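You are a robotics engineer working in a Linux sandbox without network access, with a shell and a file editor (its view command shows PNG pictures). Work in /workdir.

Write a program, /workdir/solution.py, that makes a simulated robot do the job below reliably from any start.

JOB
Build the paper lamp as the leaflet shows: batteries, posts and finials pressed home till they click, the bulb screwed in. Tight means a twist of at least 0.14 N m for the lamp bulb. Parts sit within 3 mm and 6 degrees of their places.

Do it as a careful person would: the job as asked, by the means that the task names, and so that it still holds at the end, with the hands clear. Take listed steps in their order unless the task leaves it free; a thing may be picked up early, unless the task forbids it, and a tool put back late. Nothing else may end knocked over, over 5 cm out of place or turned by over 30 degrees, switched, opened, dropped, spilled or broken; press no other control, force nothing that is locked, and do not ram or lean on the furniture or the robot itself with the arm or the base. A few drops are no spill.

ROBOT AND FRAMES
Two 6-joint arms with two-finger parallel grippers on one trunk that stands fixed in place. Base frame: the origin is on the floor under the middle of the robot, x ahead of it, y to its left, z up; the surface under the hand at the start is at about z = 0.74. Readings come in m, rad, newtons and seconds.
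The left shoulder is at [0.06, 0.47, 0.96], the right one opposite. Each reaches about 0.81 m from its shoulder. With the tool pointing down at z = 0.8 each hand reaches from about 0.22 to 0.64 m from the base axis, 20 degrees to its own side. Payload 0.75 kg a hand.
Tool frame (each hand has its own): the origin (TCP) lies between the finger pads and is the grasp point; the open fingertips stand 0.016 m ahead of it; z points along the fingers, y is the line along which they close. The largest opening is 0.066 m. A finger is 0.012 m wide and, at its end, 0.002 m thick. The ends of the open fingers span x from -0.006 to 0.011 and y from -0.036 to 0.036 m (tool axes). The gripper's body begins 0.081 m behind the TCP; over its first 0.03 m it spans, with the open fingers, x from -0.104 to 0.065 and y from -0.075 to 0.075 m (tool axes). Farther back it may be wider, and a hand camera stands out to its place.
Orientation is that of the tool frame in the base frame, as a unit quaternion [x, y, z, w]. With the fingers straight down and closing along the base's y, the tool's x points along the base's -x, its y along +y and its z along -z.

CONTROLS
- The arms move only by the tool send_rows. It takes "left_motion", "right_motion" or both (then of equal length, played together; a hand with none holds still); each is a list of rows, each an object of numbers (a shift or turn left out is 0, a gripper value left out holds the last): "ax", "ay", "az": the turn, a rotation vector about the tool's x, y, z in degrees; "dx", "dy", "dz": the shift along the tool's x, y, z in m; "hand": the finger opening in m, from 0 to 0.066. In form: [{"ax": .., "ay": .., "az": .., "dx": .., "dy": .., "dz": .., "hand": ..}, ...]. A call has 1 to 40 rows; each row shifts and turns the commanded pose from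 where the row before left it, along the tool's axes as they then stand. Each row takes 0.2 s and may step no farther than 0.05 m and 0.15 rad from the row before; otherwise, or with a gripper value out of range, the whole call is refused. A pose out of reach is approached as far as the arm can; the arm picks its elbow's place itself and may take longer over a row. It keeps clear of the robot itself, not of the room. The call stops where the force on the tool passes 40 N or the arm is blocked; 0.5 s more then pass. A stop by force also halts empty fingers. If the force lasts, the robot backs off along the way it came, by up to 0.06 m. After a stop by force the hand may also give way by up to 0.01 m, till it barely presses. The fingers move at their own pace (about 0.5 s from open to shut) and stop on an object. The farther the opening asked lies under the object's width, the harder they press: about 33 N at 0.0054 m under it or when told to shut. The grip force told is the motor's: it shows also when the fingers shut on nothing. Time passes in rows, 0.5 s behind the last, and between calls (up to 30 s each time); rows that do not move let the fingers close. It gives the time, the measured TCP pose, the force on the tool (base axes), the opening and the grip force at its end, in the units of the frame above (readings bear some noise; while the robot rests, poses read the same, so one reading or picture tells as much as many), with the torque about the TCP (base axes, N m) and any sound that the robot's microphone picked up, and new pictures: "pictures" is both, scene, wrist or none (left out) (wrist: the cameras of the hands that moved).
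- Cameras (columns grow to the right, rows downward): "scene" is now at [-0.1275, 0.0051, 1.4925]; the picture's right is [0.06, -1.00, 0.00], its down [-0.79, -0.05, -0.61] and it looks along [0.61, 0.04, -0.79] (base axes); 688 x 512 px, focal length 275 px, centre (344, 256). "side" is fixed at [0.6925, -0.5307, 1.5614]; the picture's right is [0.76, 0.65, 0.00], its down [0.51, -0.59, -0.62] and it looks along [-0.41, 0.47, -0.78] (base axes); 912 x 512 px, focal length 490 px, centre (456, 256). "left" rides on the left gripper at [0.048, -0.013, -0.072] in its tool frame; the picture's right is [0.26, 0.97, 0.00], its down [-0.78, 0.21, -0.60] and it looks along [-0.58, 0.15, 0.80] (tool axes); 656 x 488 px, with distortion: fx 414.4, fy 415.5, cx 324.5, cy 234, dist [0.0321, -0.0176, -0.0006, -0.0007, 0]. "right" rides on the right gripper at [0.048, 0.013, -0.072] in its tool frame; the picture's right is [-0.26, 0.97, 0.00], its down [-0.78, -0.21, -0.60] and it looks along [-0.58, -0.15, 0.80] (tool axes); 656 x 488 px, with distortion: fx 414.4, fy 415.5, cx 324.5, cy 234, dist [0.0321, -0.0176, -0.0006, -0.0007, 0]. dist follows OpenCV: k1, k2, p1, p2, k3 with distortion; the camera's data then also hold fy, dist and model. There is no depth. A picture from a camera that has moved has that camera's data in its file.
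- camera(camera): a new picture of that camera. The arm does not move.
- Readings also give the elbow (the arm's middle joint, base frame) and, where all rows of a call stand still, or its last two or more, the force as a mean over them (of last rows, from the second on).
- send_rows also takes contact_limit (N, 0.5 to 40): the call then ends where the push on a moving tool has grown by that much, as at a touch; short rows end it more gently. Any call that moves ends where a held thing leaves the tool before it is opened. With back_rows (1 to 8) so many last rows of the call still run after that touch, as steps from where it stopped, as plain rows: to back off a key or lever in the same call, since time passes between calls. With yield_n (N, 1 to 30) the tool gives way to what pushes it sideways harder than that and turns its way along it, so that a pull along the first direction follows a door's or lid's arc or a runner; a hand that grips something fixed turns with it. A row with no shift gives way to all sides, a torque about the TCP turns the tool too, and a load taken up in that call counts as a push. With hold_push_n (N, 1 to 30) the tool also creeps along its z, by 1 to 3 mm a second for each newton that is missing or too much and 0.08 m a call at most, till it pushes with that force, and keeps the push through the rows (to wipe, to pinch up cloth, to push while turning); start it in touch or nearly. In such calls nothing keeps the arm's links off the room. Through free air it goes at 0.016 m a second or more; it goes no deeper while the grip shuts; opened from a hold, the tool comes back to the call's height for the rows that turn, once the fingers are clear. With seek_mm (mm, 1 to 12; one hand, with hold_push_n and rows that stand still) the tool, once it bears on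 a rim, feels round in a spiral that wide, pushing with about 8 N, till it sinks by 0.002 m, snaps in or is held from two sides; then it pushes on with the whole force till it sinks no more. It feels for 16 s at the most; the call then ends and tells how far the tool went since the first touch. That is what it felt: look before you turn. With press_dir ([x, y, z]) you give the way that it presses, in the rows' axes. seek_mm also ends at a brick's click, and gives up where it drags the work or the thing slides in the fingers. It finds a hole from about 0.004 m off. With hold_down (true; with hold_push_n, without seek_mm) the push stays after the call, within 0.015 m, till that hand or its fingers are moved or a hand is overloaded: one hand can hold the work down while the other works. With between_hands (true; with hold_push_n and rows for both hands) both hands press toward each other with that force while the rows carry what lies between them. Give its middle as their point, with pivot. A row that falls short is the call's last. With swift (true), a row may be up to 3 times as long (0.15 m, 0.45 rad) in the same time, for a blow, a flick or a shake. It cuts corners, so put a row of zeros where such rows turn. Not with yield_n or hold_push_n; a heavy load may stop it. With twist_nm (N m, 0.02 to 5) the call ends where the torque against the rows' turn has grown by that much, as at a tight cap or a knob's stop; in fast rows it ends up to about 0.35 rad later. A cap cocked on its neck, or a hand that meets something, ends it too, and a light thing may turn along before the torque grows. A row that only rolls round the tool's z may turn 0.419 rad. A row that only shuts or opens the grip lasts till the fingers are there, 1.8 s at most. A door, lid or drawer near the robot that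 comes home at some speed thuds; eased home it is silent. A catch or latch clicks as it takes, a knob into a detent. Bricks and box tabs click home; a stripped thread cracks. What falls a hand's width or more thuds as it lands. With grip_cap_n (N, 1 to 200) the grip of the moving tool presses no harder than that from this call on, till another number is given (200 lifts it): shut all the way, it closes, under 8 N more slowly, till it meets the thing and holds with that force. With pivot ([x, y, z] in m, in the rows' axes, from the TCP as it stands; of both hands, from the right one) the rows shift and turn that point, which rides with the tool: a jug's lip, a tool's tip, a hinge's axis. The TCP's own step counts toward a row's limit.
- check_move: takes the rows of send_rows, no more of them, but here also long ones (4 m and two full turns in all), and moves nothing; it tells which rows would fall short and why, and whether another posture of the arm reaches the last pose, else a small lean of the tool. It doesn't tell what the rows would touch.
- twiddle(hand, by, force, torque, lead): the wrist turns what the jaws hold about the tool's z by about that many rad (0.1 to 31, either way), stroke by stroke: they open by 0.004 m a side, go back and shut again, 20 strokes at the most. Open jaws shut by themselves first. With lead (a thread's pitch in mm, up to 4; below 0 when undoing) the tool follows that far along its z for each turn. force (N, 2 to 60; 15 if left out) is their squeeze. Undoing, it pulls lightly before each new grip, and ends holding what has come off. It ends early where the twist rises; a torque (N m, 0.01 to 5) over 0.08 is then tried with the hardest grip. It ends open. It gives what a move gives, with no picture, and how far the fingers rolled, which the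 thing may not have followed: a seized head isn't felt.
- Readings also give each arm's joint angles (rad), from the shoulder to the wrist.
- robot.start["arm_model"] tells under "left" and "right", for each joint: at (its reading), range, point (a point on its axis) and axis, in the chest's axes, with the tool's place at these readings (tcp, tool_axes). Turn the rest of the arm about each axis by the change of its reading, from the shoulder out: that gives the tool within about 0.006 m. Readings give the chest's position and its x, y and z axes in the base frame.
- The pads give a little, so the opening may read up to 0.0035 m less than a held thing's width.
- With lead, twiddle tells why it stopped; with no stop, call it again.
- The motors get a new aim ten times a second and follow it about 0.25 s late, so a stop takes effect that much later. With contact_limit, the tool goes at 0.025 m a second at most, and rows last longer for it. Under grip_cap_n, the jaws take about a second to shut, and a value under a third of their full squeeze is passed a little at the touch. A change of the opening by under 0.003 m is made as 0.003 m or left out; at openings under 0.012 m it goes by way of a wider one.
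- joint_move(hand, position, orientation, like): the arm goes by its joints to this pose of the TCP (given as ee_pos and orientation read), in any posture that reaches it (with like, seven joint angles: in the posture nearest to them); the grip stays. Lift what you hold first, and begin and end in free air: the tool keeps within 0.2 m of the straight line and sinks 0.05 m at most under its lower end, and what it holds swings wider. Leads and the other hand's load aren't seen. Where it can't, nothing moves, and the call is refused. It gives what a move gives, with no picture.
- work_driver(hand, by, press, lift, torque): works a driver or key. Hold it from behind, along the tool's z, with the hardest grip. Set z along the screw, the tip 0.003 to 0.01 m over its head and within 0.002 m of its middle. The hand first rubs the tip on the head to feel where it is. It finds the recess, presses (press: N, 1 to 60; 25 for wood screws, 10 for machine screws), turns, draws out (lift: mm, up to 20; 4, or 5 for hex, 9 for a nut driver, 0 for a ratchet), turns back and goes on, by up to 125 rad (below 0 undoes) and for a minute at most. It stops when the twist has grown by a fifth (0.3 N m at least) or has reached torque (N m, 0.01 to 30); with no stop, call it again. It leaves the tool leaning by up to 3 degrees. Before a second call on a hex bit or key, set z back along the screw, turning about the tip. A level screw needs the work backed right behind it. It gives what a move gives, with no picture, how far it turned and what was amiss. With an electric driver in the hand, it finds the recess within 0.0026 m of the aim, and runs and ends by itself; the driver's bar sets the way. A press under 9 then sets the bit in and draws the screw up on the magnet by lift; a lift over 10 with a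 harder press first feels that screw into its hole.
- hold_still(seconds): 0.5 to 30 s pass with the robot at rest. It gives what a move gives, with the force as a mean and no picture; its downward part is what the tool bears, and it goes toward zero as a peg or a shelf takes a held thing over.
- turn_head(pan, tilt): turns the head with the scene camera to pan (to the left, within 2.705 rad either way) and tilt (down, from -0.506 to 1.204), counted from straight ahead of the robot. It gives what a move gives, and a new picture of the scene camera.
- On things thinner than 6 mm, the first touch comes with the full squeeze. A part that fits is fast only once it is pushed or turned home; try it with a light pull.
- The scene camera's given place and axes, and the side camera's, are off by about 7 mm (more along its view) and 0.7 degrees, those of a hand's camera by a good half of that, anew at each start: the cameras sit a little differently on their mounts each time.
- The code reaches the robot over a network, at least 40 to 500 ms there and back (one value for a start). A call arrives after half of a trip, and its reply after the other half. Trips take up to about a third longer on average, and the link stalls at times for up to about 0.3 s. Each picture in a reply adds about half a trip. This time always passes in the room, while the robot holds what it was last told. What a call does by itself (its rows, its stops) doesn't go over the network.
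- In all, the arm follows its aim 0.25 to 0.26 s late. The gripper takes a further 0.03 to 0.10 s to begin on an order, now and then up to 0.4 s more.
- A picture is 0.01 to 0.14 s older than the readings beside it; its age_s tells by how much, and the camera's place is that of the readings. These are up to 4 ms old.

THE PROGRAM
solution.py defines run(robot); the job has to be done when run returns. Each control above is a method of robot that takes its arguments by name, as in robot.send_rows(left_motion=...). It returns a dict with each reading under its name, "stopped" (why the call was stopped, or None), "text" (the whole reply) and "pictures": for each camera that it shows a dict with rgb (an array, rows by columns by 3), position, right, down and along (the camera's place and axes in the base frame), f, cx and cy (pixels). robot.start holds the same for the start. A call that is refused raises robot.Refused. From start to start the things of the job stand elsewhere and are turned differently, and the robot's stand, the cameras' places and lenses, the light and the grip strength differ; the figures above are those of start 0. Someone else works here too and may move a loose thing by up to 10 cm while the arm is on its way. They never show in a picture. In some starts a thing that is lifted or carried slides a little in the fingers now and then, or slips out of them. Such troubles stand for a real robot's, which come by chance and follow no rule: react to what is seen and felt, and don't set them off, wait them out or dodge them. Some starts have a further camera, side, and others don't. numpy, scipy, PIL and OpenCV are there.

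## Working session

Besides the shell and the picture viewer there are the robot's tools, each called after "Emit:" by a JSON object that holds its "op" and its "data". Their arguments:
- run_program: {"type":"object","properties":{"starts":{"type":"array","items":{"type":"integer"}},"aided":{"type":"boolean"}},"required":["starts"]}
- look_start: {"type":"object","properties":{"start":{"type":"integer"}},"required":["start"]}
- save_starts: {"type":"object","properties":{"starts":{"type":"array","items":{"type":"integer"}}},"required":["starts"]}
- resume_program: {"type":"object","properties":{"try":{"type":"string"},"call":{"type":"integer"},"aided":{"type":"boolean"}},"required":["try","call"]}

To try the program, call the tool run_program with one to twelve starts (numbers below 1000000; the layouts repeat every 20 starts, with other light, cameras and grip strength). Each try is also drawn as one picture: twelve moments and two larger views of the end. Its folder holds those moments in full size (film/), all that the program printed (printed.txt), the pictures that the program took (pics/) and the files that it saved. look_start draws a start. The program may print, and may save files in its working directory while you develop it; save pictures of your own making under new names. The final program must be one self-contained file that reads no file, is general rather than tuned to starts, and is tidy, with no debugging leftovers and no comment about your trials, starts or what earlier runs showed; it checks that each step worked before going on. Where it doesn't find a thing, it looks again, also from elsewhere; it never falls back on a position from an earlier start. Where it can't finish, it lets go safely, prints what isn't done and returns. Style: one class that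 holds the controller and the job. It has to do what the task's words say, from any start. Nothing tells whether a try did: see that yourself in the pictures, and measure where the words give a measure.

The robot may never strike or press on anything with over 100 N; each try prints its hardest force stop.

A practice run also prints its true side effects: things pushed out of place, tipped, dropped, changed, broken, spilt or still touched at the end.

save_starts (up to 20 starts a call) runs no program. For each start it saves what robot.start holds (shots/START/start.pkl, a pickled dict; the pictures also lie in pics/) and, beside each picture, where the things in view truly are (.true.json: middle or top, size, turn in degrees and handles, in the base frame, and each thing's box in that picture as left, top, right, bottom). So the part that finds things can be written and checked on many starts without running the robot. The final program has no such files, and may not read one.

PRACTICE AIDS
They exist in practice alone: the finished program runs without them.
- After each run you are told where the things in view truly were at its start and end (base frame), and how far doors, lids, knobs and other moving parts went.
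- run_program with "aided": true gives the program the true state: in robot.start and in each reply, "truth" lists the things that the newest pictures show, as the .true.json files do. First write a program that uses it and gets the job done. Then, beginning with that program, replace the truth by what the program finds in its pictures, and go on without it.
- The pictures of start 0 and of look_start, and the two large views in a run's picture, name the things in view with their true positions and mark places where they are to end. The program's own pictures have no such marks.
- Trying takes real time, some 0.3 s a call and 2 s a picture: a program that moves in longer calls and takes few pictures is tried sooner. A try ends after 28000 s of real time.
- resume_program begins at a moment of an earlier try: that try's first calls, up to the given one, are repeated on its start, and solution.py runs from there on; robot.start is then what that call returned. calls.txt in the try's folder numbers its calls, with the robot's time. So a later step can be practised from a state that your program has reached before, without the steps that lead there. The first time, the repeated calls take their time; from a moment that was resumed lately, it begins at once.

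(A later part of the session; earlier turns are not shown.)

```bash
cd /workdir && ls && cat build.sh && wc -l src/*.py && cat src/core.py
```

```text
ba.pkl
build.sh
lag.pkl
pics
runs
shots
solution.py
src
src_v1
src_v2
src_v3
src_v4
src_v5
src_v6
start0
tools
v
#!/bin/bash
# build.sh exp -> solution.py with dev harness
cd /workdir/src; cat kin.py vision.py model.py ways.py core.py $( [ -f job.py ] && echo job.py ) draw.py dev.py $(for f in "$@"; do echo $f.py; done) > ../solution.py; python3 -c "import ast;ast.parse(open('../solution.py').read())"
   647 src/core.py
    77 src/dev.py
    15 src/draw.py
    18 src/exp1.py
    31 src/exp10.py
    17 src/exp11.py
     2 src/exp12.py
    10 src/exp13.py
    35 src/exp14.py
    36 src/exp2.py
    26 src/exp3.py
   128 src/exp4.py
    19 src/exp5.py
    82 src/exp6.py
    26 src/exp7.py
    14 src/exp8.py
    17 src/exp9.py
    60 src/explib.py
     1 src/full.py
   714 src/job.py
   180 src/kin.py
    50 src/kin0.py
   206 src/model.py
    38 src/model0.py
    24 src/shapes0.py
    12 src/t1.py
   345 src/vision.py
   325 src/vision0.py
    59 src/ways.py
  3214 total


# ---------------------------------------------------------------- the controller and the job

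TABLE_HEIGHT = 0.749
ROOT, ZERO, FLEX, WOBBLE = slice(0, 6), slice(6, 12), slice(12, 15), slice(15, 21)
WOBBLE_SIGMAS = np.array([0.0005] * 3 + [0.002] * 3)
FIT_FLOOR = np.array([0.0001] * 3 + [0.0007] * 3)
SURVEY = [(-0.03, 0.05, 0.33, 0.7, 1.0), (0, 0, 0.25, 1.5, 0.9), (0, 0, 0.25, 0.0, 0.8), (-0.15, 0, 0.28, 0.4, 1.3),
          (-0.15, 0.25, 0.33, 0.0, 1.45), (-0.02, 0.25, 0.3, -0.5, 1.1), (-0.02, 0.33, 0.3, 1.0, 1.1)]
MEETING_PLACES = [(x, y, z) for x in (-0.16, -0.08) for y in (-0.06, 0.04) for z in (0.08, 0.16, 0.24)]
PARKED = np.array([0.75, -0.45, 1.75, 0.0, 1.65, 0.4])
REST_FORCE, NEARLY_STRAIGHT, MOST_LAG = 2.5, 0.8, 0.02


def camera_pose(picture):
    u, _, vt = np.linalg.svd(np.array([picture['right'], picture['down'], picture['along']]).T)
    return pose(u @ vt, picture['position'])


def bore_agrees(view, T):
    """1 if the end of a finial at T that faces the camera is open or shut as it should be, -1 if not, 0 if none faces it."""
    seen = inverse(placed(view.camera)) @ T
    eye = inverse(seen)[:3, 3] - FINIAL.heart
    if abs(eye[2]) < 0.3 * np.linalg.norm(eye):
        return 0
    circle, end = np.c_[np.cos(ALL_WAYS), np.sin(ALL_WAYS), 0 * ALL_WAYS], UP * 0.0212 * (eye[2] > 0)
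    middle, rim = (np.median(sample(view.tone, pixels(view, apply(seen, end + r * circle)))[:, 2]) for r in (0.002, 0.0053))
    return 1 if (rim - middle > 0.45) == (eye[2] < 0) else -1


class LampBuilder:
    def __init__(self, robot):
        self.robot = robot
        self.rng = np.random.default_rng(0)
        self.covariance = np.zeros((0, 0))
        self.frames = []
        self.stand = shift(-0.5, 0, -TABLE_HEIGHT)
        self.arms = self.left, self.right = [self.make_arm(name) for name in SIDE]
        self.fixtures = [node(model=GROUND), node(model=HOLDERS)]
        self.parts = []
        self.base = None
        self.clicked = False
        self.setbacks = 0
        self.berth = 0.018
        self.take_readings(robot.start)

    # ------------------------------------------------------------ what is known, and how well

    def enlist(self, covariance):
        """Makes room in the filter for further unknowns and tells where they are."""
        slot = len(self.covariance) + np.arange(len(covariance))
        self.covariance = np.pad(self.covariance, (0, len(slot)))
        self.covariance[np.ix_(slot, slot)] = covariance
        return slot

    def doubt(self, frame, covariance):
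        """Forgets how well the place of a frame was known."""
        if frame.slot is None:
            frame.slot = self.enlist(covariance)
            self.frames.append(frame)
        self.covariance[frame.slot] = self.covariance[:, frame.slot] = 0
        self.covariance[np.ix_(frame.slot, frame.slot)] = covariance + 1e-10 * np.eye(6)

    def loosen(self, frame, covariance):
        """Allows for a frame having moved a little."""
        self.covariance[np.ix_(frame.slot, frame.slot)] += covariance

    def make_arm(self, name):
        start, side = self.robot.start, SIDE[name]
        build = start['arm_model'][name]
        shoulder = shift(*np.add(start['chest position'], build['point'][1]))
        read = pose(Rotation.from_quat(start[name + '_orientation']).as_matrix(), start[name + '_ee_pos'])
        read[:3, :3] = forward(side, np.delete(build['at'], 2))[:3, :3]
        mount = inverse(read) @ camera_pose(start['pictures'][name])
        tool = node(model=GRIPPER)
        arm = Record(name=name, side=side, shoulder=shoulder, mount=mount, tool=tool, camera=node(mount.copy(), tool),
                     fingers=[node(parent=tool, model=one) for one in FINGERS], errors=np.zeros(21), held=None, course=[],
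                     joints=np.delete(build['at'], 2), aim=np.delete(build['at'], 2), drift=np.inf, width=OPEN,
                     learnt=np.zeros((2, 6)), usual=np.zeros((2, 6)), jaws=None, stuck=0)
        arm.slot = self.enlist(variances([0.014, 0.014, 0.005], [0.008, 0.008, 0.012], [0.018, 0.01, 0.01, 0.04, 0.025, 0.03],
                                         [0.003, 0.01, 0.01], WOBBLE_SIGMAS))
        self.doubt(arm.camera, variances([0.0035] * 3, [0.006] * 3))
        return arm

    def root(self, arm):
        return self.stand @ arm.shoulder @ nudge(arm.errors[ROOT])

    def joint_errors(self, arm, q):
        return arm.errors[ZERO] + np.r_[0, 0, arm.errors[FLEX] * weight_torques(arm.side, q)[2:5], 0]

    def tool_at(self, arm, q):
        """Where the tool truly is when the joints read so."""
        return self.root(arm) @ forward(arm.side, q + self.joint_errors(arm, q)) @ nudge(arm.errors[WOBBLE])

    def joints_for(self, arm, T):
        """What the joints read when the tool truly is there."""
        true = backward(arm.side, inverse(self.root(arm)) @ T @ inverse(nudge(arm.errors[WOBBLE])))
        read = true - self.joint_errors(arm, true - arm.errors[ZERO])
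        return read if true[2] > ELBOW_OFFSET + 0.05 else np.r_[read[:2], 0, read[3:]]

    def set_joints(self, arm, q):
        """Takes a new reading of the joints; what was learnt of the tool's small local error fades with the way."""
        kept = np.exp(-np.abs(q - arm.joints).max() / 0.5 - 0.02)
        slot = arm.slot[WOBBLE]
        arm.errors[WOBBLE] *= kept
        self.covariance[slot] *= kept
        self.covariance[:, slot] *= kept
        self.covariance[slot, slot] += (1 - kept ** 2) * WOBBLE_SIGMAS ** 2
        arm.joints = q
        arm.tool.T = self.tool_at(arm, q)

    def listen(self, reply):
        for line in reply.get('text', '').splitlines():
            for sound in line.partition('heard:')[2].replace(',', ' ').split():
                self.clicked = 'snap' in sound or 'click' in sound or (self.clicked and 'pop' not in sound)

    def take_readings(self, reply):
        self.listen(reply)
        for arm in self.arms:
            q = np.delete(reply[arm.name + '_joint angles'], 2)
            miss = reply[arm.name + '_ee_pos'] - (arm.shoulder @ forward(arm.side, q))[:3, 3]
            J = jacobian(arm.side, q)[:3]
            self.set_joints(arm, q + J.T @ np.linalg.solve(J @ J.T + 0.003 * np.eye(3), miss))
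            arm.width = reply[arm.name + '_grip_width']
            for side, one in zip((-1, 1), arm.fingers):
                one.T = shift(0, side * arm.width / 2, 0)

    def sensitivity(self, free):
        """How a step of each of these frames follows from the filter's unknowns."""
        G = np.zeros((6 * len(free), len(self.covariance)))
        for k, frame in enumerate(free):
            rows = G[6 * k:6 * k + 6]
            arm = next((arm for arm in self.arms if arm.tool is frame), None)
            if arm is None:
                rows[:, frame.slot] = np.eye(6)
                continue
            q = arm.joints + self.joint_errors(arm, arm.joints)
            T = forward(arm.side, q)
            J = adjoint(pose(T[:3, :3].T)) @ jacobian(arm.side, q)
            rows[:, arm.slot] = np.c_[adjoint(inverse(T)), J, (J * weight_torques(arm.side, q))[:, 2:5], np.eye(6)]
        return G

    def uncertainty(self, free):
        G = self.sensitivity(free)
        return G @ self.covariance @ G.T

    def absorb(self, free, start, posterior):
        """Takes a fit of the free frames, begun at these poses, into the filter."""
        G = self.sensitivity(free)
        prior, unit = G @ self.covariance @ G.T, np.eye(len(G))
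        step = np.concatenate([offset(T, frame.T) for T, frame in zip(start, free)])
        information = np.linalg.inv(posterior) - np.linalg.inv(prior)
        floor = np.linalg.inv(unit + information * np.tile(FIT_FLOOR, len(free)) ** 2)
        gain = self.covariance @ G.T @ np.linalg.inv(unit + floor @ information @ prior) @ floor
        change = gain @ np.linalg.solve(posterior, step)
        self.covariance -= gain @ information @ G @ self.covariance
        self.covariance = (self.covariance + self.covariance.T) / 2
        for T, frame in zip(start, free):
            frame.T = T
        for frame in self.frames:
            frame.T = frame.T @ nudge(change[frame.slot])
        for arm in self.arms:
            arm.errors += change[arm.slot]
            arm.tool.T = self.tool_at(arm, arm.joints)

    def holder(self, part):
        return next((arm for arm in self.arms if arm.held is part), None)

    def add_part(self, kind, T, covariance, loose=False):
        part = node(T, model=kind)
        vars(part).update(loose=loose, origin=T, astray=False, missed=0, clicked=False, pushes=0, done=False)
        self.doubt(part, covariance)
        self.parts.append(part)
        return part

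    def resting_doubt(self, kind, T, across, turn):
        """The covariance of a part that rests on something level."""
        A = adjoint(inverse(T) @ pose(at=apply(T, kind.heart)))
        return A @ variances(across, across, 0.001, 0.04, 0.04, turn) @ A.T

    def pad_doubt(self, part, slide, turn, across=0.0001, twist=0.002):
        """The covariance of a part that may have slid and turned between the pads."""
        A = adjoint(inverse(part.T) @ shift(*PAD))
        return A @ variances(slide, across, slide, twist, turn, twist) @ A.T

    # ------------------------------------------------------------ seeing

    def bodies(self):
        return self.fixtures + self.parts + [body for arm in self.arms for body in (arm.tool, *arm.fingers)]

    def snap(self, arm):
        reply = self.robot.camera(camera=arm.name)
        self.listen(reply)
        picture = reply['pictures'][arm.name]
        self.set_joints(arm, backward(arm.side, inverse(arm.shoulder) @ camera_pose(picture) @ inverse(arm.mount)))
        view = make_view(picture, arm.camera)
        view.arm = arm
        return view

    def scene(self, view, traced=(), without=None):
        return view, [body for body in self.bodies() if body is not view.arm.tool and body is not without], traced

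    def refit(self, scenes, free, sought=(), least=0.4, reaches=(6, 4, 2.5)):
        """Fits the free frames to the scenes, and keeps the fit if the pictures bear it out.

        Each of sought is a frame that may be far off, with the bodies by which it is found."""
        start, covariance = [frame.T.copy() for frame in free], self.uncertainty(free)
        for frame, marks in sought:
            sights = [edges(view, shown, [body for body in shown if marks(body)]) for view, shown, _ in scenes]
            search(sights, [frame], self.uncertainty([frame]), self.rng)
        result = fit(scenes, free, start, covariance, reaches)
        steady = self.fixtures + [part for part in self.parts if not part.loose]
        result.good = max(support(result)[0], support(result, steady)[0]) > least
        if result.good:
            self.absorb(free, start, result.covariance)
        else:
            for T, frame in zip(start, free):
                frame.T = T
        return result

    def register(self, views, focus=()):
        """Improves the places of the hands and the parts by these views; those in focus may be far off.

        A loose part that fails to show twice running has been moved."""
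        landmarks = self.fixtures + [part for part in self.parts if not self.holder(part) and not among(part, focus)]
        sought = [(view.arm.tool, lambda body: among(body, landmarks)) for view in views
                  if np.diag(self.uncertainty([view.arm.tool]))[3:].max() > 0.006 ** 2]
        sought += [(part, lambda body, part=part: body is part) for part in focus]
        scenes = [self.scene(view, self.fixtures + self.parts + self.other(view.arm).fingers) for view in views]
        result = self.refit(scenes, [arm.tool for arm in self.arms] + [view.camera for view in views] + self.parts, sought)
        for part in self.parts:
            share, amount = support(result, [part])
            if result.good and amount > 12 and part.loose and not self.holder(part):
                part.missed = part.missed + 1 if share < 0.12 else 0
                part.astray = part.astray or part.missed > 1
        return result

    def pin_down(self, arms, part, rivals, nearly):
        """Fits a part to new pictures, and tries rival poses while that is poorly borne out.

        A rival is the share that makes it needless, the pose and its doubt. One that wins is known nearly."""
        views = [self.snap(arm) for arm in arms]
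        result = self.register(views, [part])
        scenes = [self.scene(view, [body for body in self.parts if rides_on(body, part)]) for view in views]
        for enough, T, doubt in rivals:
            share, amount = support(result, [part])
            if share > enough:
                break
            kept, part.T = part.T, T
            search([edges(*scene) for scene in scenes], [part], doubt, self.rng)
            better, more = support(fit(scenes, [part], [T], doubt), [part])
            self.note('rival', share, amount, better, more, (offset(kept, part.T) * 1e3).round(1))
            if better > max(share + 0.1, 0.45) and more > 0.6 * amount:
                self.note('JUMP')
                self.doubt(part, nearly)
                result = self.register(views, [part])
            else:
                part.T = kept
        return result

    def measure_mount(self, arm):
        """Finds how the camera sits on the hand from the outlines of the fingers at several openings."""
        scenes = []
        for width in (0.02, 0.04, OPEN):
            self.send(arm, [{'hand': width}])
            fingers = [node(one.T, arm.tool, one.model) for one in arm.fingers]
            scenes.append((self.snap(arm), fingers, fingers))
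        for _ in range(4):
            result = self.refit(scenes, [arm.camera], [(arm.camera, lambda body: True)], 0.7, (10, 6, 4, 2.5))
            if result.good:
                break
        return result

    def look(self, *arms, focus=()):
        return self.register([self.snap(arm) for arm in arms], focus)
< truncated lines 329-445 >
..., pose())] + LAYOUT]
        hands = [node(inverse(self.stand) @ placed(body), None, body.model) for body in self.bodies()[len(self.fixtures):]]
        seen = edges(view, layout, layout)
        pick = self.rng.choice(np.flatnonzero(seen.differs), 300)
        points = np.array([apply(layout[body].T, point) for body, point in zip(seen.body[pick], seen.local[pick])])
        places = np.stack(np.meshgrid(np.arange(0.3, 0.71, 0.012), np.arange(-0.25, 0.25, 0.012), TABLE_HEIGHT), -1).reshape(-1, 3)
        tone, trials = cv2.GaussianBlur(view.tone, (0, 0), 1.5), []
        for turn in np.arange(-0.45, 0.46, 0.05):
            uv = pixels(view, apply(inverse(view.camera.T), places[:, None] + points @ rz(turn).T))
            scores = contrast(tone, uv, seen, pick, 3).mean(1)
            trials.append((scores.max(), pose(rz(turn), places[scores.argmax()])))
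        kit.T = max(trials, key=lambda trial: trial[0])[1]
        free, start = [kit, view.camera], [kit.T.copy(), view.camera.T.copy()]
        covariance = variances([0.02, 0.02, 0.005, 1e-4, 1e-4, 0.05], [0.005, 0.005, 0.008], [0.01] * 3)
        search([edges(view, layout + hands, layout)], free, covariance, self.rng)
        share, _ = support(fit([(view, layout + hands, layout)], free, start, covariance, reaches=(3, 2.5, 2)))
        self.note('kit', kit.T[:3, 3], share)
        return kit.T, share

    def locate_kit(self):
        """Finds the kit with the head camera, and so the robot's place in the kit's frame."""
        fits = [self.fit_kit(self.robot.camera(camera='scene')['pictures']['scene'])]
        for pan, tilt in ((0.0, 1.0), (0.3, 0.85), (-0.3, 0.85)):
            if fits[-1][1] < 0.68:
                fits.append(self.fit_kit(self.robot.turn_head(pan=pan, tilt=tilt)['pictures']['scene']))
        kit, share = max(fits, key=lambda found: found[1])
        if share < 0.5:
            raise RuntimeError('the kit is not in sight')
        self.stand = inverse(kit)
        for kind, T in LAYOUT:
            self.add_part(kind, T.copy(), variances(kind.play))
        self.base = self.parts[0]
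        for arm in self.arms:
            arm.tool.T = self.tool_at(arm, arm.joints)

    # ------------------------------------------------------------ moving

    def play(self, arm, path, width=None, rest=0, force=0.0, free=True, tries=6):
        """Sends the arm through these joint readings, aiming past each by what weight and friction take.

        The force (one for all, or one for each step) is pressed straight down with. The friction of a nearly
        straight elbow reads as a large force, so there the arm goes on after a stop. In free air any other stop
        is a setback, and the miss is learnt: mostly for this place, a little for all."""
        aim, reached, lag, way, rows = arm.aim, arm.joints, arm.aim - arm.joints, np.zeros(6), []
        arm.learnt = arm.usual + (arm.learnt - arm.usual) * np.exp(-2 * np.abs(path[-1] - reached).max())
        for q, push in zip(path, np.broadcast_to(force, len(path))):
            low, high = lags(arm.side, q) + arm.learnt
            load, step = -push * jacobian(arm.side, q)[2] / STIFFNESS, q - reached
            going = (np.abs(step) > WORTH_TURNING_BACK) | (step * way > 0)
            way, reached = np.where(going, np.sign(step), way), np.where(going, q, reached)
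            lag = np.clip((low + high) / 2 + load if push else lag, low, high)
            lag = np.where(going, np.where(way > 0, high, low), lag)
            rows += rows_between(arm.side, aim, reached + lag + load)
            aim = reached + lag + load
        rows += [{} for _ in range(rest)]
        if width is not None:
            rows[0]['hand'] = float(width)
        arm.aim = aim
        self.note_play(arm, path, free)
        reply = self.send(arm, rows)
        if reply['stopped'] and tries > 1 and arm.joints[2] < NEARLY_STRAIGHT + 0.04 * abs(force):
            return self.play(arm, path[np.abs(path - arm.joints).sum(1).argmin():], width, rest, force, free, tries - 1)
        if free and reply['stopped']:
            raise RuntimeError(f'the {arm.name} arm was stopped')
        if free:
            lesson = np.clip(reached - arm.joints, -MOST_LAG, MOST_LAG) * (way != 0) * np.where([way < 0, way > 0], 0.6, 0.45)
            arm.learnt, arm.usual = np.clip([arm.learnt + lesson, arm.usual + 0.3 * lesson], -MOST_LAG, MOST_LAG)
        return reply

    def send(self, arm, rows, **options):
        for first in range(0, len(rows), 40):
            try:
                reply = self.robot.send_rows(**{arm.name + '_motion': rows[first:first + 40]}, pictures='none', **options)
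            except self.robot.Refused:
                self.reset_aims()
                raise
            self.take_readings(reply)
            arm.drift += 1
            short = 'out of reach' in reply['text']
            if short or reply['stopped'] or 'is now the measured one' in reply['text']:
                self.reset_aims()
                self.berth += 0.005 * ("robot's body" in reply['text'])
                if short:
                    raise RuntimeError(f'the {arm.name} arm fell short')
                break
        return reply

    def reset_aims(self):
        """Follows the robot, which after a stop aims both arms at about what holds them where they are."""
        for arm in self.arms:
            arm.aim, arm.drift = arm.joints + 0.72 * lags(arm.side, arm.joints).mean(0), np.inf

    def anchor(self, arm):
        """Sets the robot's aim outright. The rows only tell steps, so the aim drifts with the calls."""
        T = arm.shoulder @ forward(arm.side, arm.aim)
        with suppress(self.robot.Refused):
            self.take_readings(self.robot.joint_move(
                hand=arm.name, position=T[:3, 3].tolist(), orientation=Rotation.from_matrix(T[:3, :3]).as_quat().tolist(),
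                like=np.insert(arm.aim, 2, 0).tolist()))
            arm.drift = 0

    def relax(self, arm, force=0.0):
        """Takes all push off the arm but this downward force, so that it doesn't creep."""
        aim, load = arm.aim, -force * jacobian(arm.side, arm.joints)[2] / STIFFNESS
        arm.aim = arm.joints + (lags(arm.side, arm.joints) + arm.learnt).mean(0) + load
        self.send(arm, rows_between(arm.side, aim, arm.aim))

    def line(self, arm, start, goal, step=0.01):
        """Joint readings along a straight way of the tool."""
        turn, way = offset(start, goal)[3:], goal[:3, 3] - start[:3, 3]
        count = int(max(np.linalg.norm(way), 0.12 * np.linalg.norm(turn)) / step + 1)
        path = np.array([self.joints_for(arm, pose(start[:3, :3] @ expm(turn * t), start[:3, 3] + way * t))
                         for t in np.linspace(0, 1, count + 1)])
        if min(map(slack, path[1:])) < -0.04 or np.abs(np.diff(path, axis=0)).max() > 0.6:
            raise RuntimeError('a straight way is out of reach')
        return path[1:]

    def glide(self, arm, *goals, step=0.01, **options):
        return self.play(arm, np.vstack([self.line(arm, *leg, step) for leg in zip((arm.tool.T, *goals), goals)]), **options)

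    def settle(self, arm, goal):
        """Moves the tool till its pads are near enough to their goal."""
        for tolerance in (0.0012, 0.0015, 0.002):
            self.glide(arm, goal, rest=1)
            if np.linalg.norm((apply(goal, PAD) - apply(arm.tool.T, PAD)) * [1, 1, 0.8]) < tolerance:
                break

    def surroundings(self, arm, without=(), other_arm=True):
        other = self.other(arm)
        things = [(placed(body), body.model.boxes) for body in self.fixtures + self.parts
                  if not among(body, without) and body is not arm.held and (other_arm or body is not other.held)]
        things.append((LEAFLET, [box(0.02, 0, 0.18, 0.04, 0.5, 0.4)]))
        things.append((self.root(arm) @ inverse(arm.shoulder) @ shift(self.berth, 0, self.berth), [PLATFORM]))
        if other_arm:
            for T, q in [(other.tool.T, other.joints)] + [(T, self.joints_for(other, T)) for T in other.course]:
                things += hand_boxes(T, other.width)
                things += [(pose(at=middle), [box(0, 0, 0, 0.1, 0.1, 0.1, 0.05)]) for middle in self.forearm(other, q)]
        return obstacles(things)

    def other(self, arm):
        return self.left if arm is self.right else self.right

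    def forearm(self, arm, q):
        points = apply(self.root(arm), chain(arm.side, q + arm.errors[ZERO])[1])
        return np.linspace(points[2], points[3], 7)

    def skin(self, arm, width=None):
        """Spheres on the fingers and on what they hold, in the tool's frame."""
        spheres = [fingers_skin(arm.width if width is None else width)]
        if arm.held is not None:
            spheres.append(moved(arm.held.T, shell(arm.held.model.boxes, 0.012)))
        return np.vstack(spheres)

    def clearance(self, arm, q, things, skin, T=None):
        T = self.tool_at(arm, q) if T is None else T
        return min(gap(moved(T, skin), things), gap(moved(T, GRIPPER_SKIN), things),
                   gap(np.c_[self.forearm(arm, q), np.full(7, 0.04)], things))

    def route(self, arm, goal, things, skin):
        """Joint readings that lead clear of things to the goal, closer together where the way is narrow."""
        start = arm.joints
        ends = [(self.tool_at(arm, q)[:3, 3], self.clearance(arm, q, things, skin)) for q in (start, goal)]

        def leg(a, b, margin):
            span = max(np.linalg.norm(jacobian(arm.side, q)[:3] @ (b - a)) + 0.12 * np.abs(b - a)[3:].sum() for q in (a, b))
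            span = max(span, 0.33 * np.linalg.norm(offset(forward(arm.side, a), forward(arm.side, b))[3:]), 1e-6)
            path, t, room = [], 0.0, self.clearance(arm, a, things, skin)
            while t < 1:
                t = min(t + np.clip(0.9 * room, 0.006, 0.045) / span, 1.0)
                path.append(a + t * (b - a))
                T = self.tool_at(arm, path[-1])
                room = self.clearance(arm, path[-1], things, skin, T)
                if room < min(margin, *(0.8 * least - 0.001 + 0.1 * np.linalg.norm(T[:3, 3] - at) for at, least in ends)):
                    return None
            return path

        def raised(q, height):
            T = shift(0, 0, height) @ self.tool_at(arm, q)
            inward = (self.root(arm)[:3, 3] - T[:3, 3]) * [1, 1, 0]
            options = (self.joints_for(arm, shift(*(k * inward)) @ T) for k in (0, 0.03, 0.07, 0.12, 0.2))
            return next((via for via in options if slack(via) > 0), q)

        def follow(corners, margin):
            path = []
            for a, b in zip(corners, corners[1:]):
                steps = leg(a, b, margin)
                if steps is None:
                    return None
                path += steps + steps[-1:]
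            return path[:-1]

        def detours(margin):
            yield [start, goal]
            for height in (0.03, 0.06, 0.1, 0.15, 0.2):
                a, b = raised(start, height), raised(goal, height)
                yield from ([start, b, goal], [start, a, goal], [start, a, b, goal])
            trees = [[start]], [[goal]]
            for turn in range(160):
                tree, facing = trees[turn % 2], trees[1 - turn % 2]
                way = tree[int(len(tree) * self.rng.random() ** 0.5)]
                via = raised(way[-1], self.rng.uniform(0, 0.06))
                via = via + self.rng.uniform(0, 0.6) * (PARKED - via) + self.rng.normal(0, 0.3 * self.rng.random(), 6)
                if slack(via) > 0 and leg(way[-1], via, margin):
                    tree.append(way + [via])
                    rest = min(facing, key=lambda other: np.abs(other[-1] - via)[:3].sum())
                    if leg(via, rest[-1], margin):
                        yield (tree[-1] + rest[::-1])[::-1 if turn % 2 else 1]

        paths = (follow(corners, margin) for margin in (0.025, 0.01) for corners in detours(margin))
        return next((path for path in paths if path is not None), None)

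    def travel(self, arm, goal, width=None):
        """Takes the arm through free air to these joint readings, with the other arm out of the way if need be."""
        skin = self.skin(arm) if width is None else np.vstack([self.skin(arm), self.skin(arm, width)])
        things, other = self.surroundings(arm), self.other(arm)
        movable = not other.course and np.abs(other.joints - PARKED).max() > 0.1 and goal is not PARKED
        blocked = movable and self.clearance(arm, goal, things, skin) < min(
            0.012, self.clearance(arm, goal, self.surroundings(arm, other_arm=False), skin) - 1e-6)
        path = None if blocked else self.route(arm, goal, things, skin)
        if path is None and movable:
            self.travel(other, PARKED)
            path = self.route(arm, goal, self.surroundings(arm), skin)
        if path is None:
            raise RuntimeError('no free way for the arm')
        self.play(arm, path, width)
        if arm.drift > 8:
            self.anchor(arm)

    def vantage(self, arm, points, distance, liking, without=()):
        """Joint readings from which the arm's camera sees these points, in the direction that is liked best."""
        target, options = np.mean(points, 0), []
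        wrist, shoulder = apply(inverse(arm.camera.T), (0, 0, -HAND)), self.root(arm)[:3, 3]
        for heading, pitch, roll, farther in self.rng.uniform((-np.pi, 0.05, -np.pi, 0), (np.pi, 1.55, np.pi, 1), (6000, 4)):
            axes = rz(heading) @ ry(np.pi / 2 + pitch) @ rz(roll)
            eye = target - distance * (1 + farther ** 2) * axes[:, 2]
            if np.linalg.norm(eye + axes @ wrist - shoulder) < UPPER_ARM + FOREARM - 0.008:
                options.append((liking(axes[:, 2]) - 0.6 * farther ** 2, pose(axes, eye) @ inverse(arm.camera.T)))
            if len(options) == 700:
                break
        options = [(merit, T, self.joints_for(arm, T)) for merit, T in options]
        options = [(merit - 0.06 * np.abs(q - arm.joints).sum(), T, q) for merit, T, q in options if slack(q) > 0.06]
        things, skin, best = self.surroundings(arm, other_arm=bool(self.other(arm).course)), self.skin(arm, OPEN), None
        bodies = [body for body in self.bodies() if not rides_on(body, arm.tool) and not among(body, without)]
        for merit, T, q in sorted(options, key=lambda option: -option[0]):
            if best is not None and merit < best[0]:
                break
            if self.clearance(arm, q, things, skin) > 0.025:
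                view = Record(camera=node(T @ arm.camera.T), f=np.full(2, 400.0), centre=np.full(2, 240.0), size=np.full(2, 480))
                ahead = apply(inverse(view.camera.T), points)
                merit -= 3 * np.mean(cast(view, bodies, pixels(view, ahead))[0] < ahead[:, 2] - 0.004)
                if best is None or merit > best[0]:
                    best = merit, q
        if best is None:
            raise RuntimeError('no place to look from')
        return best[1]
```

```bash
cd /workdir && sed -n 262,385p src/core.py
```

```text
    def measure_mount(self, arm):
        """Finds how the camera sits on the hand from the outlines of the fingers at several openings."""
        scenes = []
        for width in (0.02, 0.04, OPEN):
            self.send(arm, [{'hand': width}])
            fingers = [node(one.T, arm.tool, one.model) for one in arm.fingers]
            scenes.append((self.snap(arm), fingers, fingers))
        for _ in range(4):
            result = self.refit(scenes, [arm.camera], [(arm.camera, lambda body: True)], 0.7, (10, 6, 4, 2.5))
            if result.good:
                break
        return result

    def look(self, *arms, focus=()):
        return self.register([self.snap(arm) for arm in arms], focus)

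    @staticmethod
    def borne_out(result, part, least, if_hidden=False):
        share, amount = support(result, [part])
        return result.good and (share > least if amount > 6 else if_hidden)

    def wanted(self):
        return [kind for kind, count in STOCK if sum(part.model is kind for part in self.parts) < count]

    def landing(self, eye, ray):
        """Where a line of sight passes just over the base, the mat or the table, and the height of that ground."""
        for ground, middle, half in ((BASE_TOP, self.base.T, (0.076, 0.076)), (0.0, shift(-0.07, 0, 0), (0.17, 0.41))):
            spot = eye + ray * (ground + 0.01 - eye[2]) / min(ray[2], -1e-6)
            if (np.abs(apply(inverse(middle), spot)[:2]) < half).all():
                return spot, ground
        return spot, TABLE_TOP

    def balance(self, view):
        """Sets the view's white balance by the mat. Gives a grid of pixels, and the model's material and body at each."""
        grid = np.stack(np.meshgrid(*(np.arange(1.0, n - 1, 3) for n in view.size)), -1)
        bodies = self.scene(view)[1]
        _, material, _, owner = (a.reshape(*grid.shape[:2], -1)[..., 0] for a in cast(view, bodies, grid.reshape(-1, 2)))
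        mat = material == MATERIAL['mat']
        view.balance = np.median(sample(view.tone, grid)[mat], 0) if mat.sum() > 300 else None
        return grid, material, owner

    def discover(self, view):
        """Seeks the missing parts in patches of their colour that the model does not explain."""
        C = placed(view.camera)
        for kind in self.wanted():
            grid, material, owner = self.balance(view)
            if view.balance is None:
                return
            on_base = (owner == len(self.fixtures)) & (material == MATERIAL['wood']) & (kind.colour != 'wood')
            mask = unlikeness(view, grid).argmin(-1) == MATERIAL[kind.colour]
            mask &= on_base | np.isin(material, (MATERIAL['mat'], MATERIAL['table']))
            mask = cv2.morphologyEx(mask.astype(np.uint8), cv2.MORPH_OPEN, np.ones((2, 2), np.uint8), anchor=(0, 0))
            _, _, stats, middles = cv2.connectedComponentsWithStats(mask)
            for area, middle in sorted(zip(stats[1:, 4], middles[1:] * 3 + 2.5), key=lambda patch: -patch[0])[:12]:
                ray = C[:3, :3] @ np.r_[(middle - view.centre) / view.f, 1]
                spot, _ = self.landing(C[:3, 3], ray)
                size = area * (3 * (spot - C[:3, 3]) @ C[:3, 2] / view.f[0]) ** 2 / kind.area
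                if -0.3 < spot[0] < 0.16 and -0.55 < spot[1] < 0.45 and 0.25 < size < 2.5 and among(kind, self.wanted()):
                    best = self.guesses(view, kind, ray)[0]
                    if best.share > 0.62:
                        self.drop_doubles(kind, best.T)
                        self.add_part(kind, best.T, self.resting_doubt(kind, best.T, 0.0015, 0.05), loose=True)

    def drop_doubles(self, kind, T):
        """Forgets smaller loose parts that would lie within a part at T: they were bits of it."""
        things = obstacles([(T, kind.boxes)])
        self.parts = [part for part in self.parts if not part.loose or part.model.radius >= kind.radius
                      or gap(np.r_[apply(placed(part), part.model.heart), 0][None], things) > 0]

    def guesses(self, view, kind, ray, without=None):
        """A part fitted to the picture in each way of resting on this line of sight, the best first."""
        bodies, eye, found = self.scene(view, without=without)[1], placed(view.camera)[:3, 3], []
        spot, ground = self.landing(eye, ray)
        spread = 0.45 * max(kind.radius - 0.055, 0)
        patch = surround(view, bodies, spot, kind.radius + 0.012 + spread)
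        for R, height, turns in kind.rests:
            heart = eye + ray * (ground + height - eye[2]) / ray[2]

            def trial(x):
                return node(pose(rz(x[2]) @ R, heart + [x[0], x[1], 0]) @ shift(*-np.array(kind.heart)), model=kind)

            def gain(x):
                return explains(patch, trial(x))[0]

            starts = [(0, 0, turn) for turn in turns]
            starts += [(*self.rng.normal(0, spread, 2), self.rng.choice(turns)) for _ in range(int(8000 * spread))]
            x = climb(gain, np.array(max(starts, key=gain), float), np.array([0.004, 0.004, 0.16 * (len(turns) > 1)]))
            for end_for_end in (0, np.pi) if turns is ALL_WAYS else (0,):
                guess = trial(x + [0, 0, end_for_end])
                covariance = self.resting_doubt(kind, guess.T, 0.003, 0.1) + 1e-9 * np.eye(6)
                share, _ = support(fit([(view, bodies + [guess], [guess])], [guess], [guess.T.copy()], covariance))
                gained, shown, whole = explains(patch, guess)
                merit = gained * (1 + share) * (1 + 0.15 * bore_agrees(view, guess.T) if kind is FINIAL else 1)
                found.append(Record(T=guess.T, merit=merit, share=share * (shown > 0.8 * whole and gained > 0.45 * shown)))
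        found.sort(key=lambda guess: -guess.merit)
        self.note('guesses', kind.name, found[0].T[:3, 3], found[0].share > 0.62, *[f'{g.T[:3, 2].round(1)} {g.merit:.0f} {g.share:.2f}' for g in found[:3]])
        return found

    def scan(self, arm):
        """Looks for the missing parts."""
        result = self.look(arm)
        if result.good:
            self.discover(result.sights[0].view)

    def reconsider(self, view, part):
        """Sees in a close picture whether a loose part rests another way round than was thought."""
        self.balance(view)
        if view.balance is None:
            return False
        kind, eye = part.model, placed(view.camera)[:3, 3]
        guesses = self.guesses(view, kind, apply(part.T, kind.heart) - eye, part)
        same = max([guess.merit for guess in guesses if guess.T[:3, 2] @ part.T[:3, 2] > 0.8], default=0)
        if guesses[0].share < 0.45 or guesses[0].merit < 1.02 * same:
            return False
        part.T = guesses[0].T
        self.doubt(part, self.resting_doubt(kind, part.T, 0.0015, 0.05))
        return True

    def note(self, *things):
        pass

    def note_play(self, *things):
        pass
```

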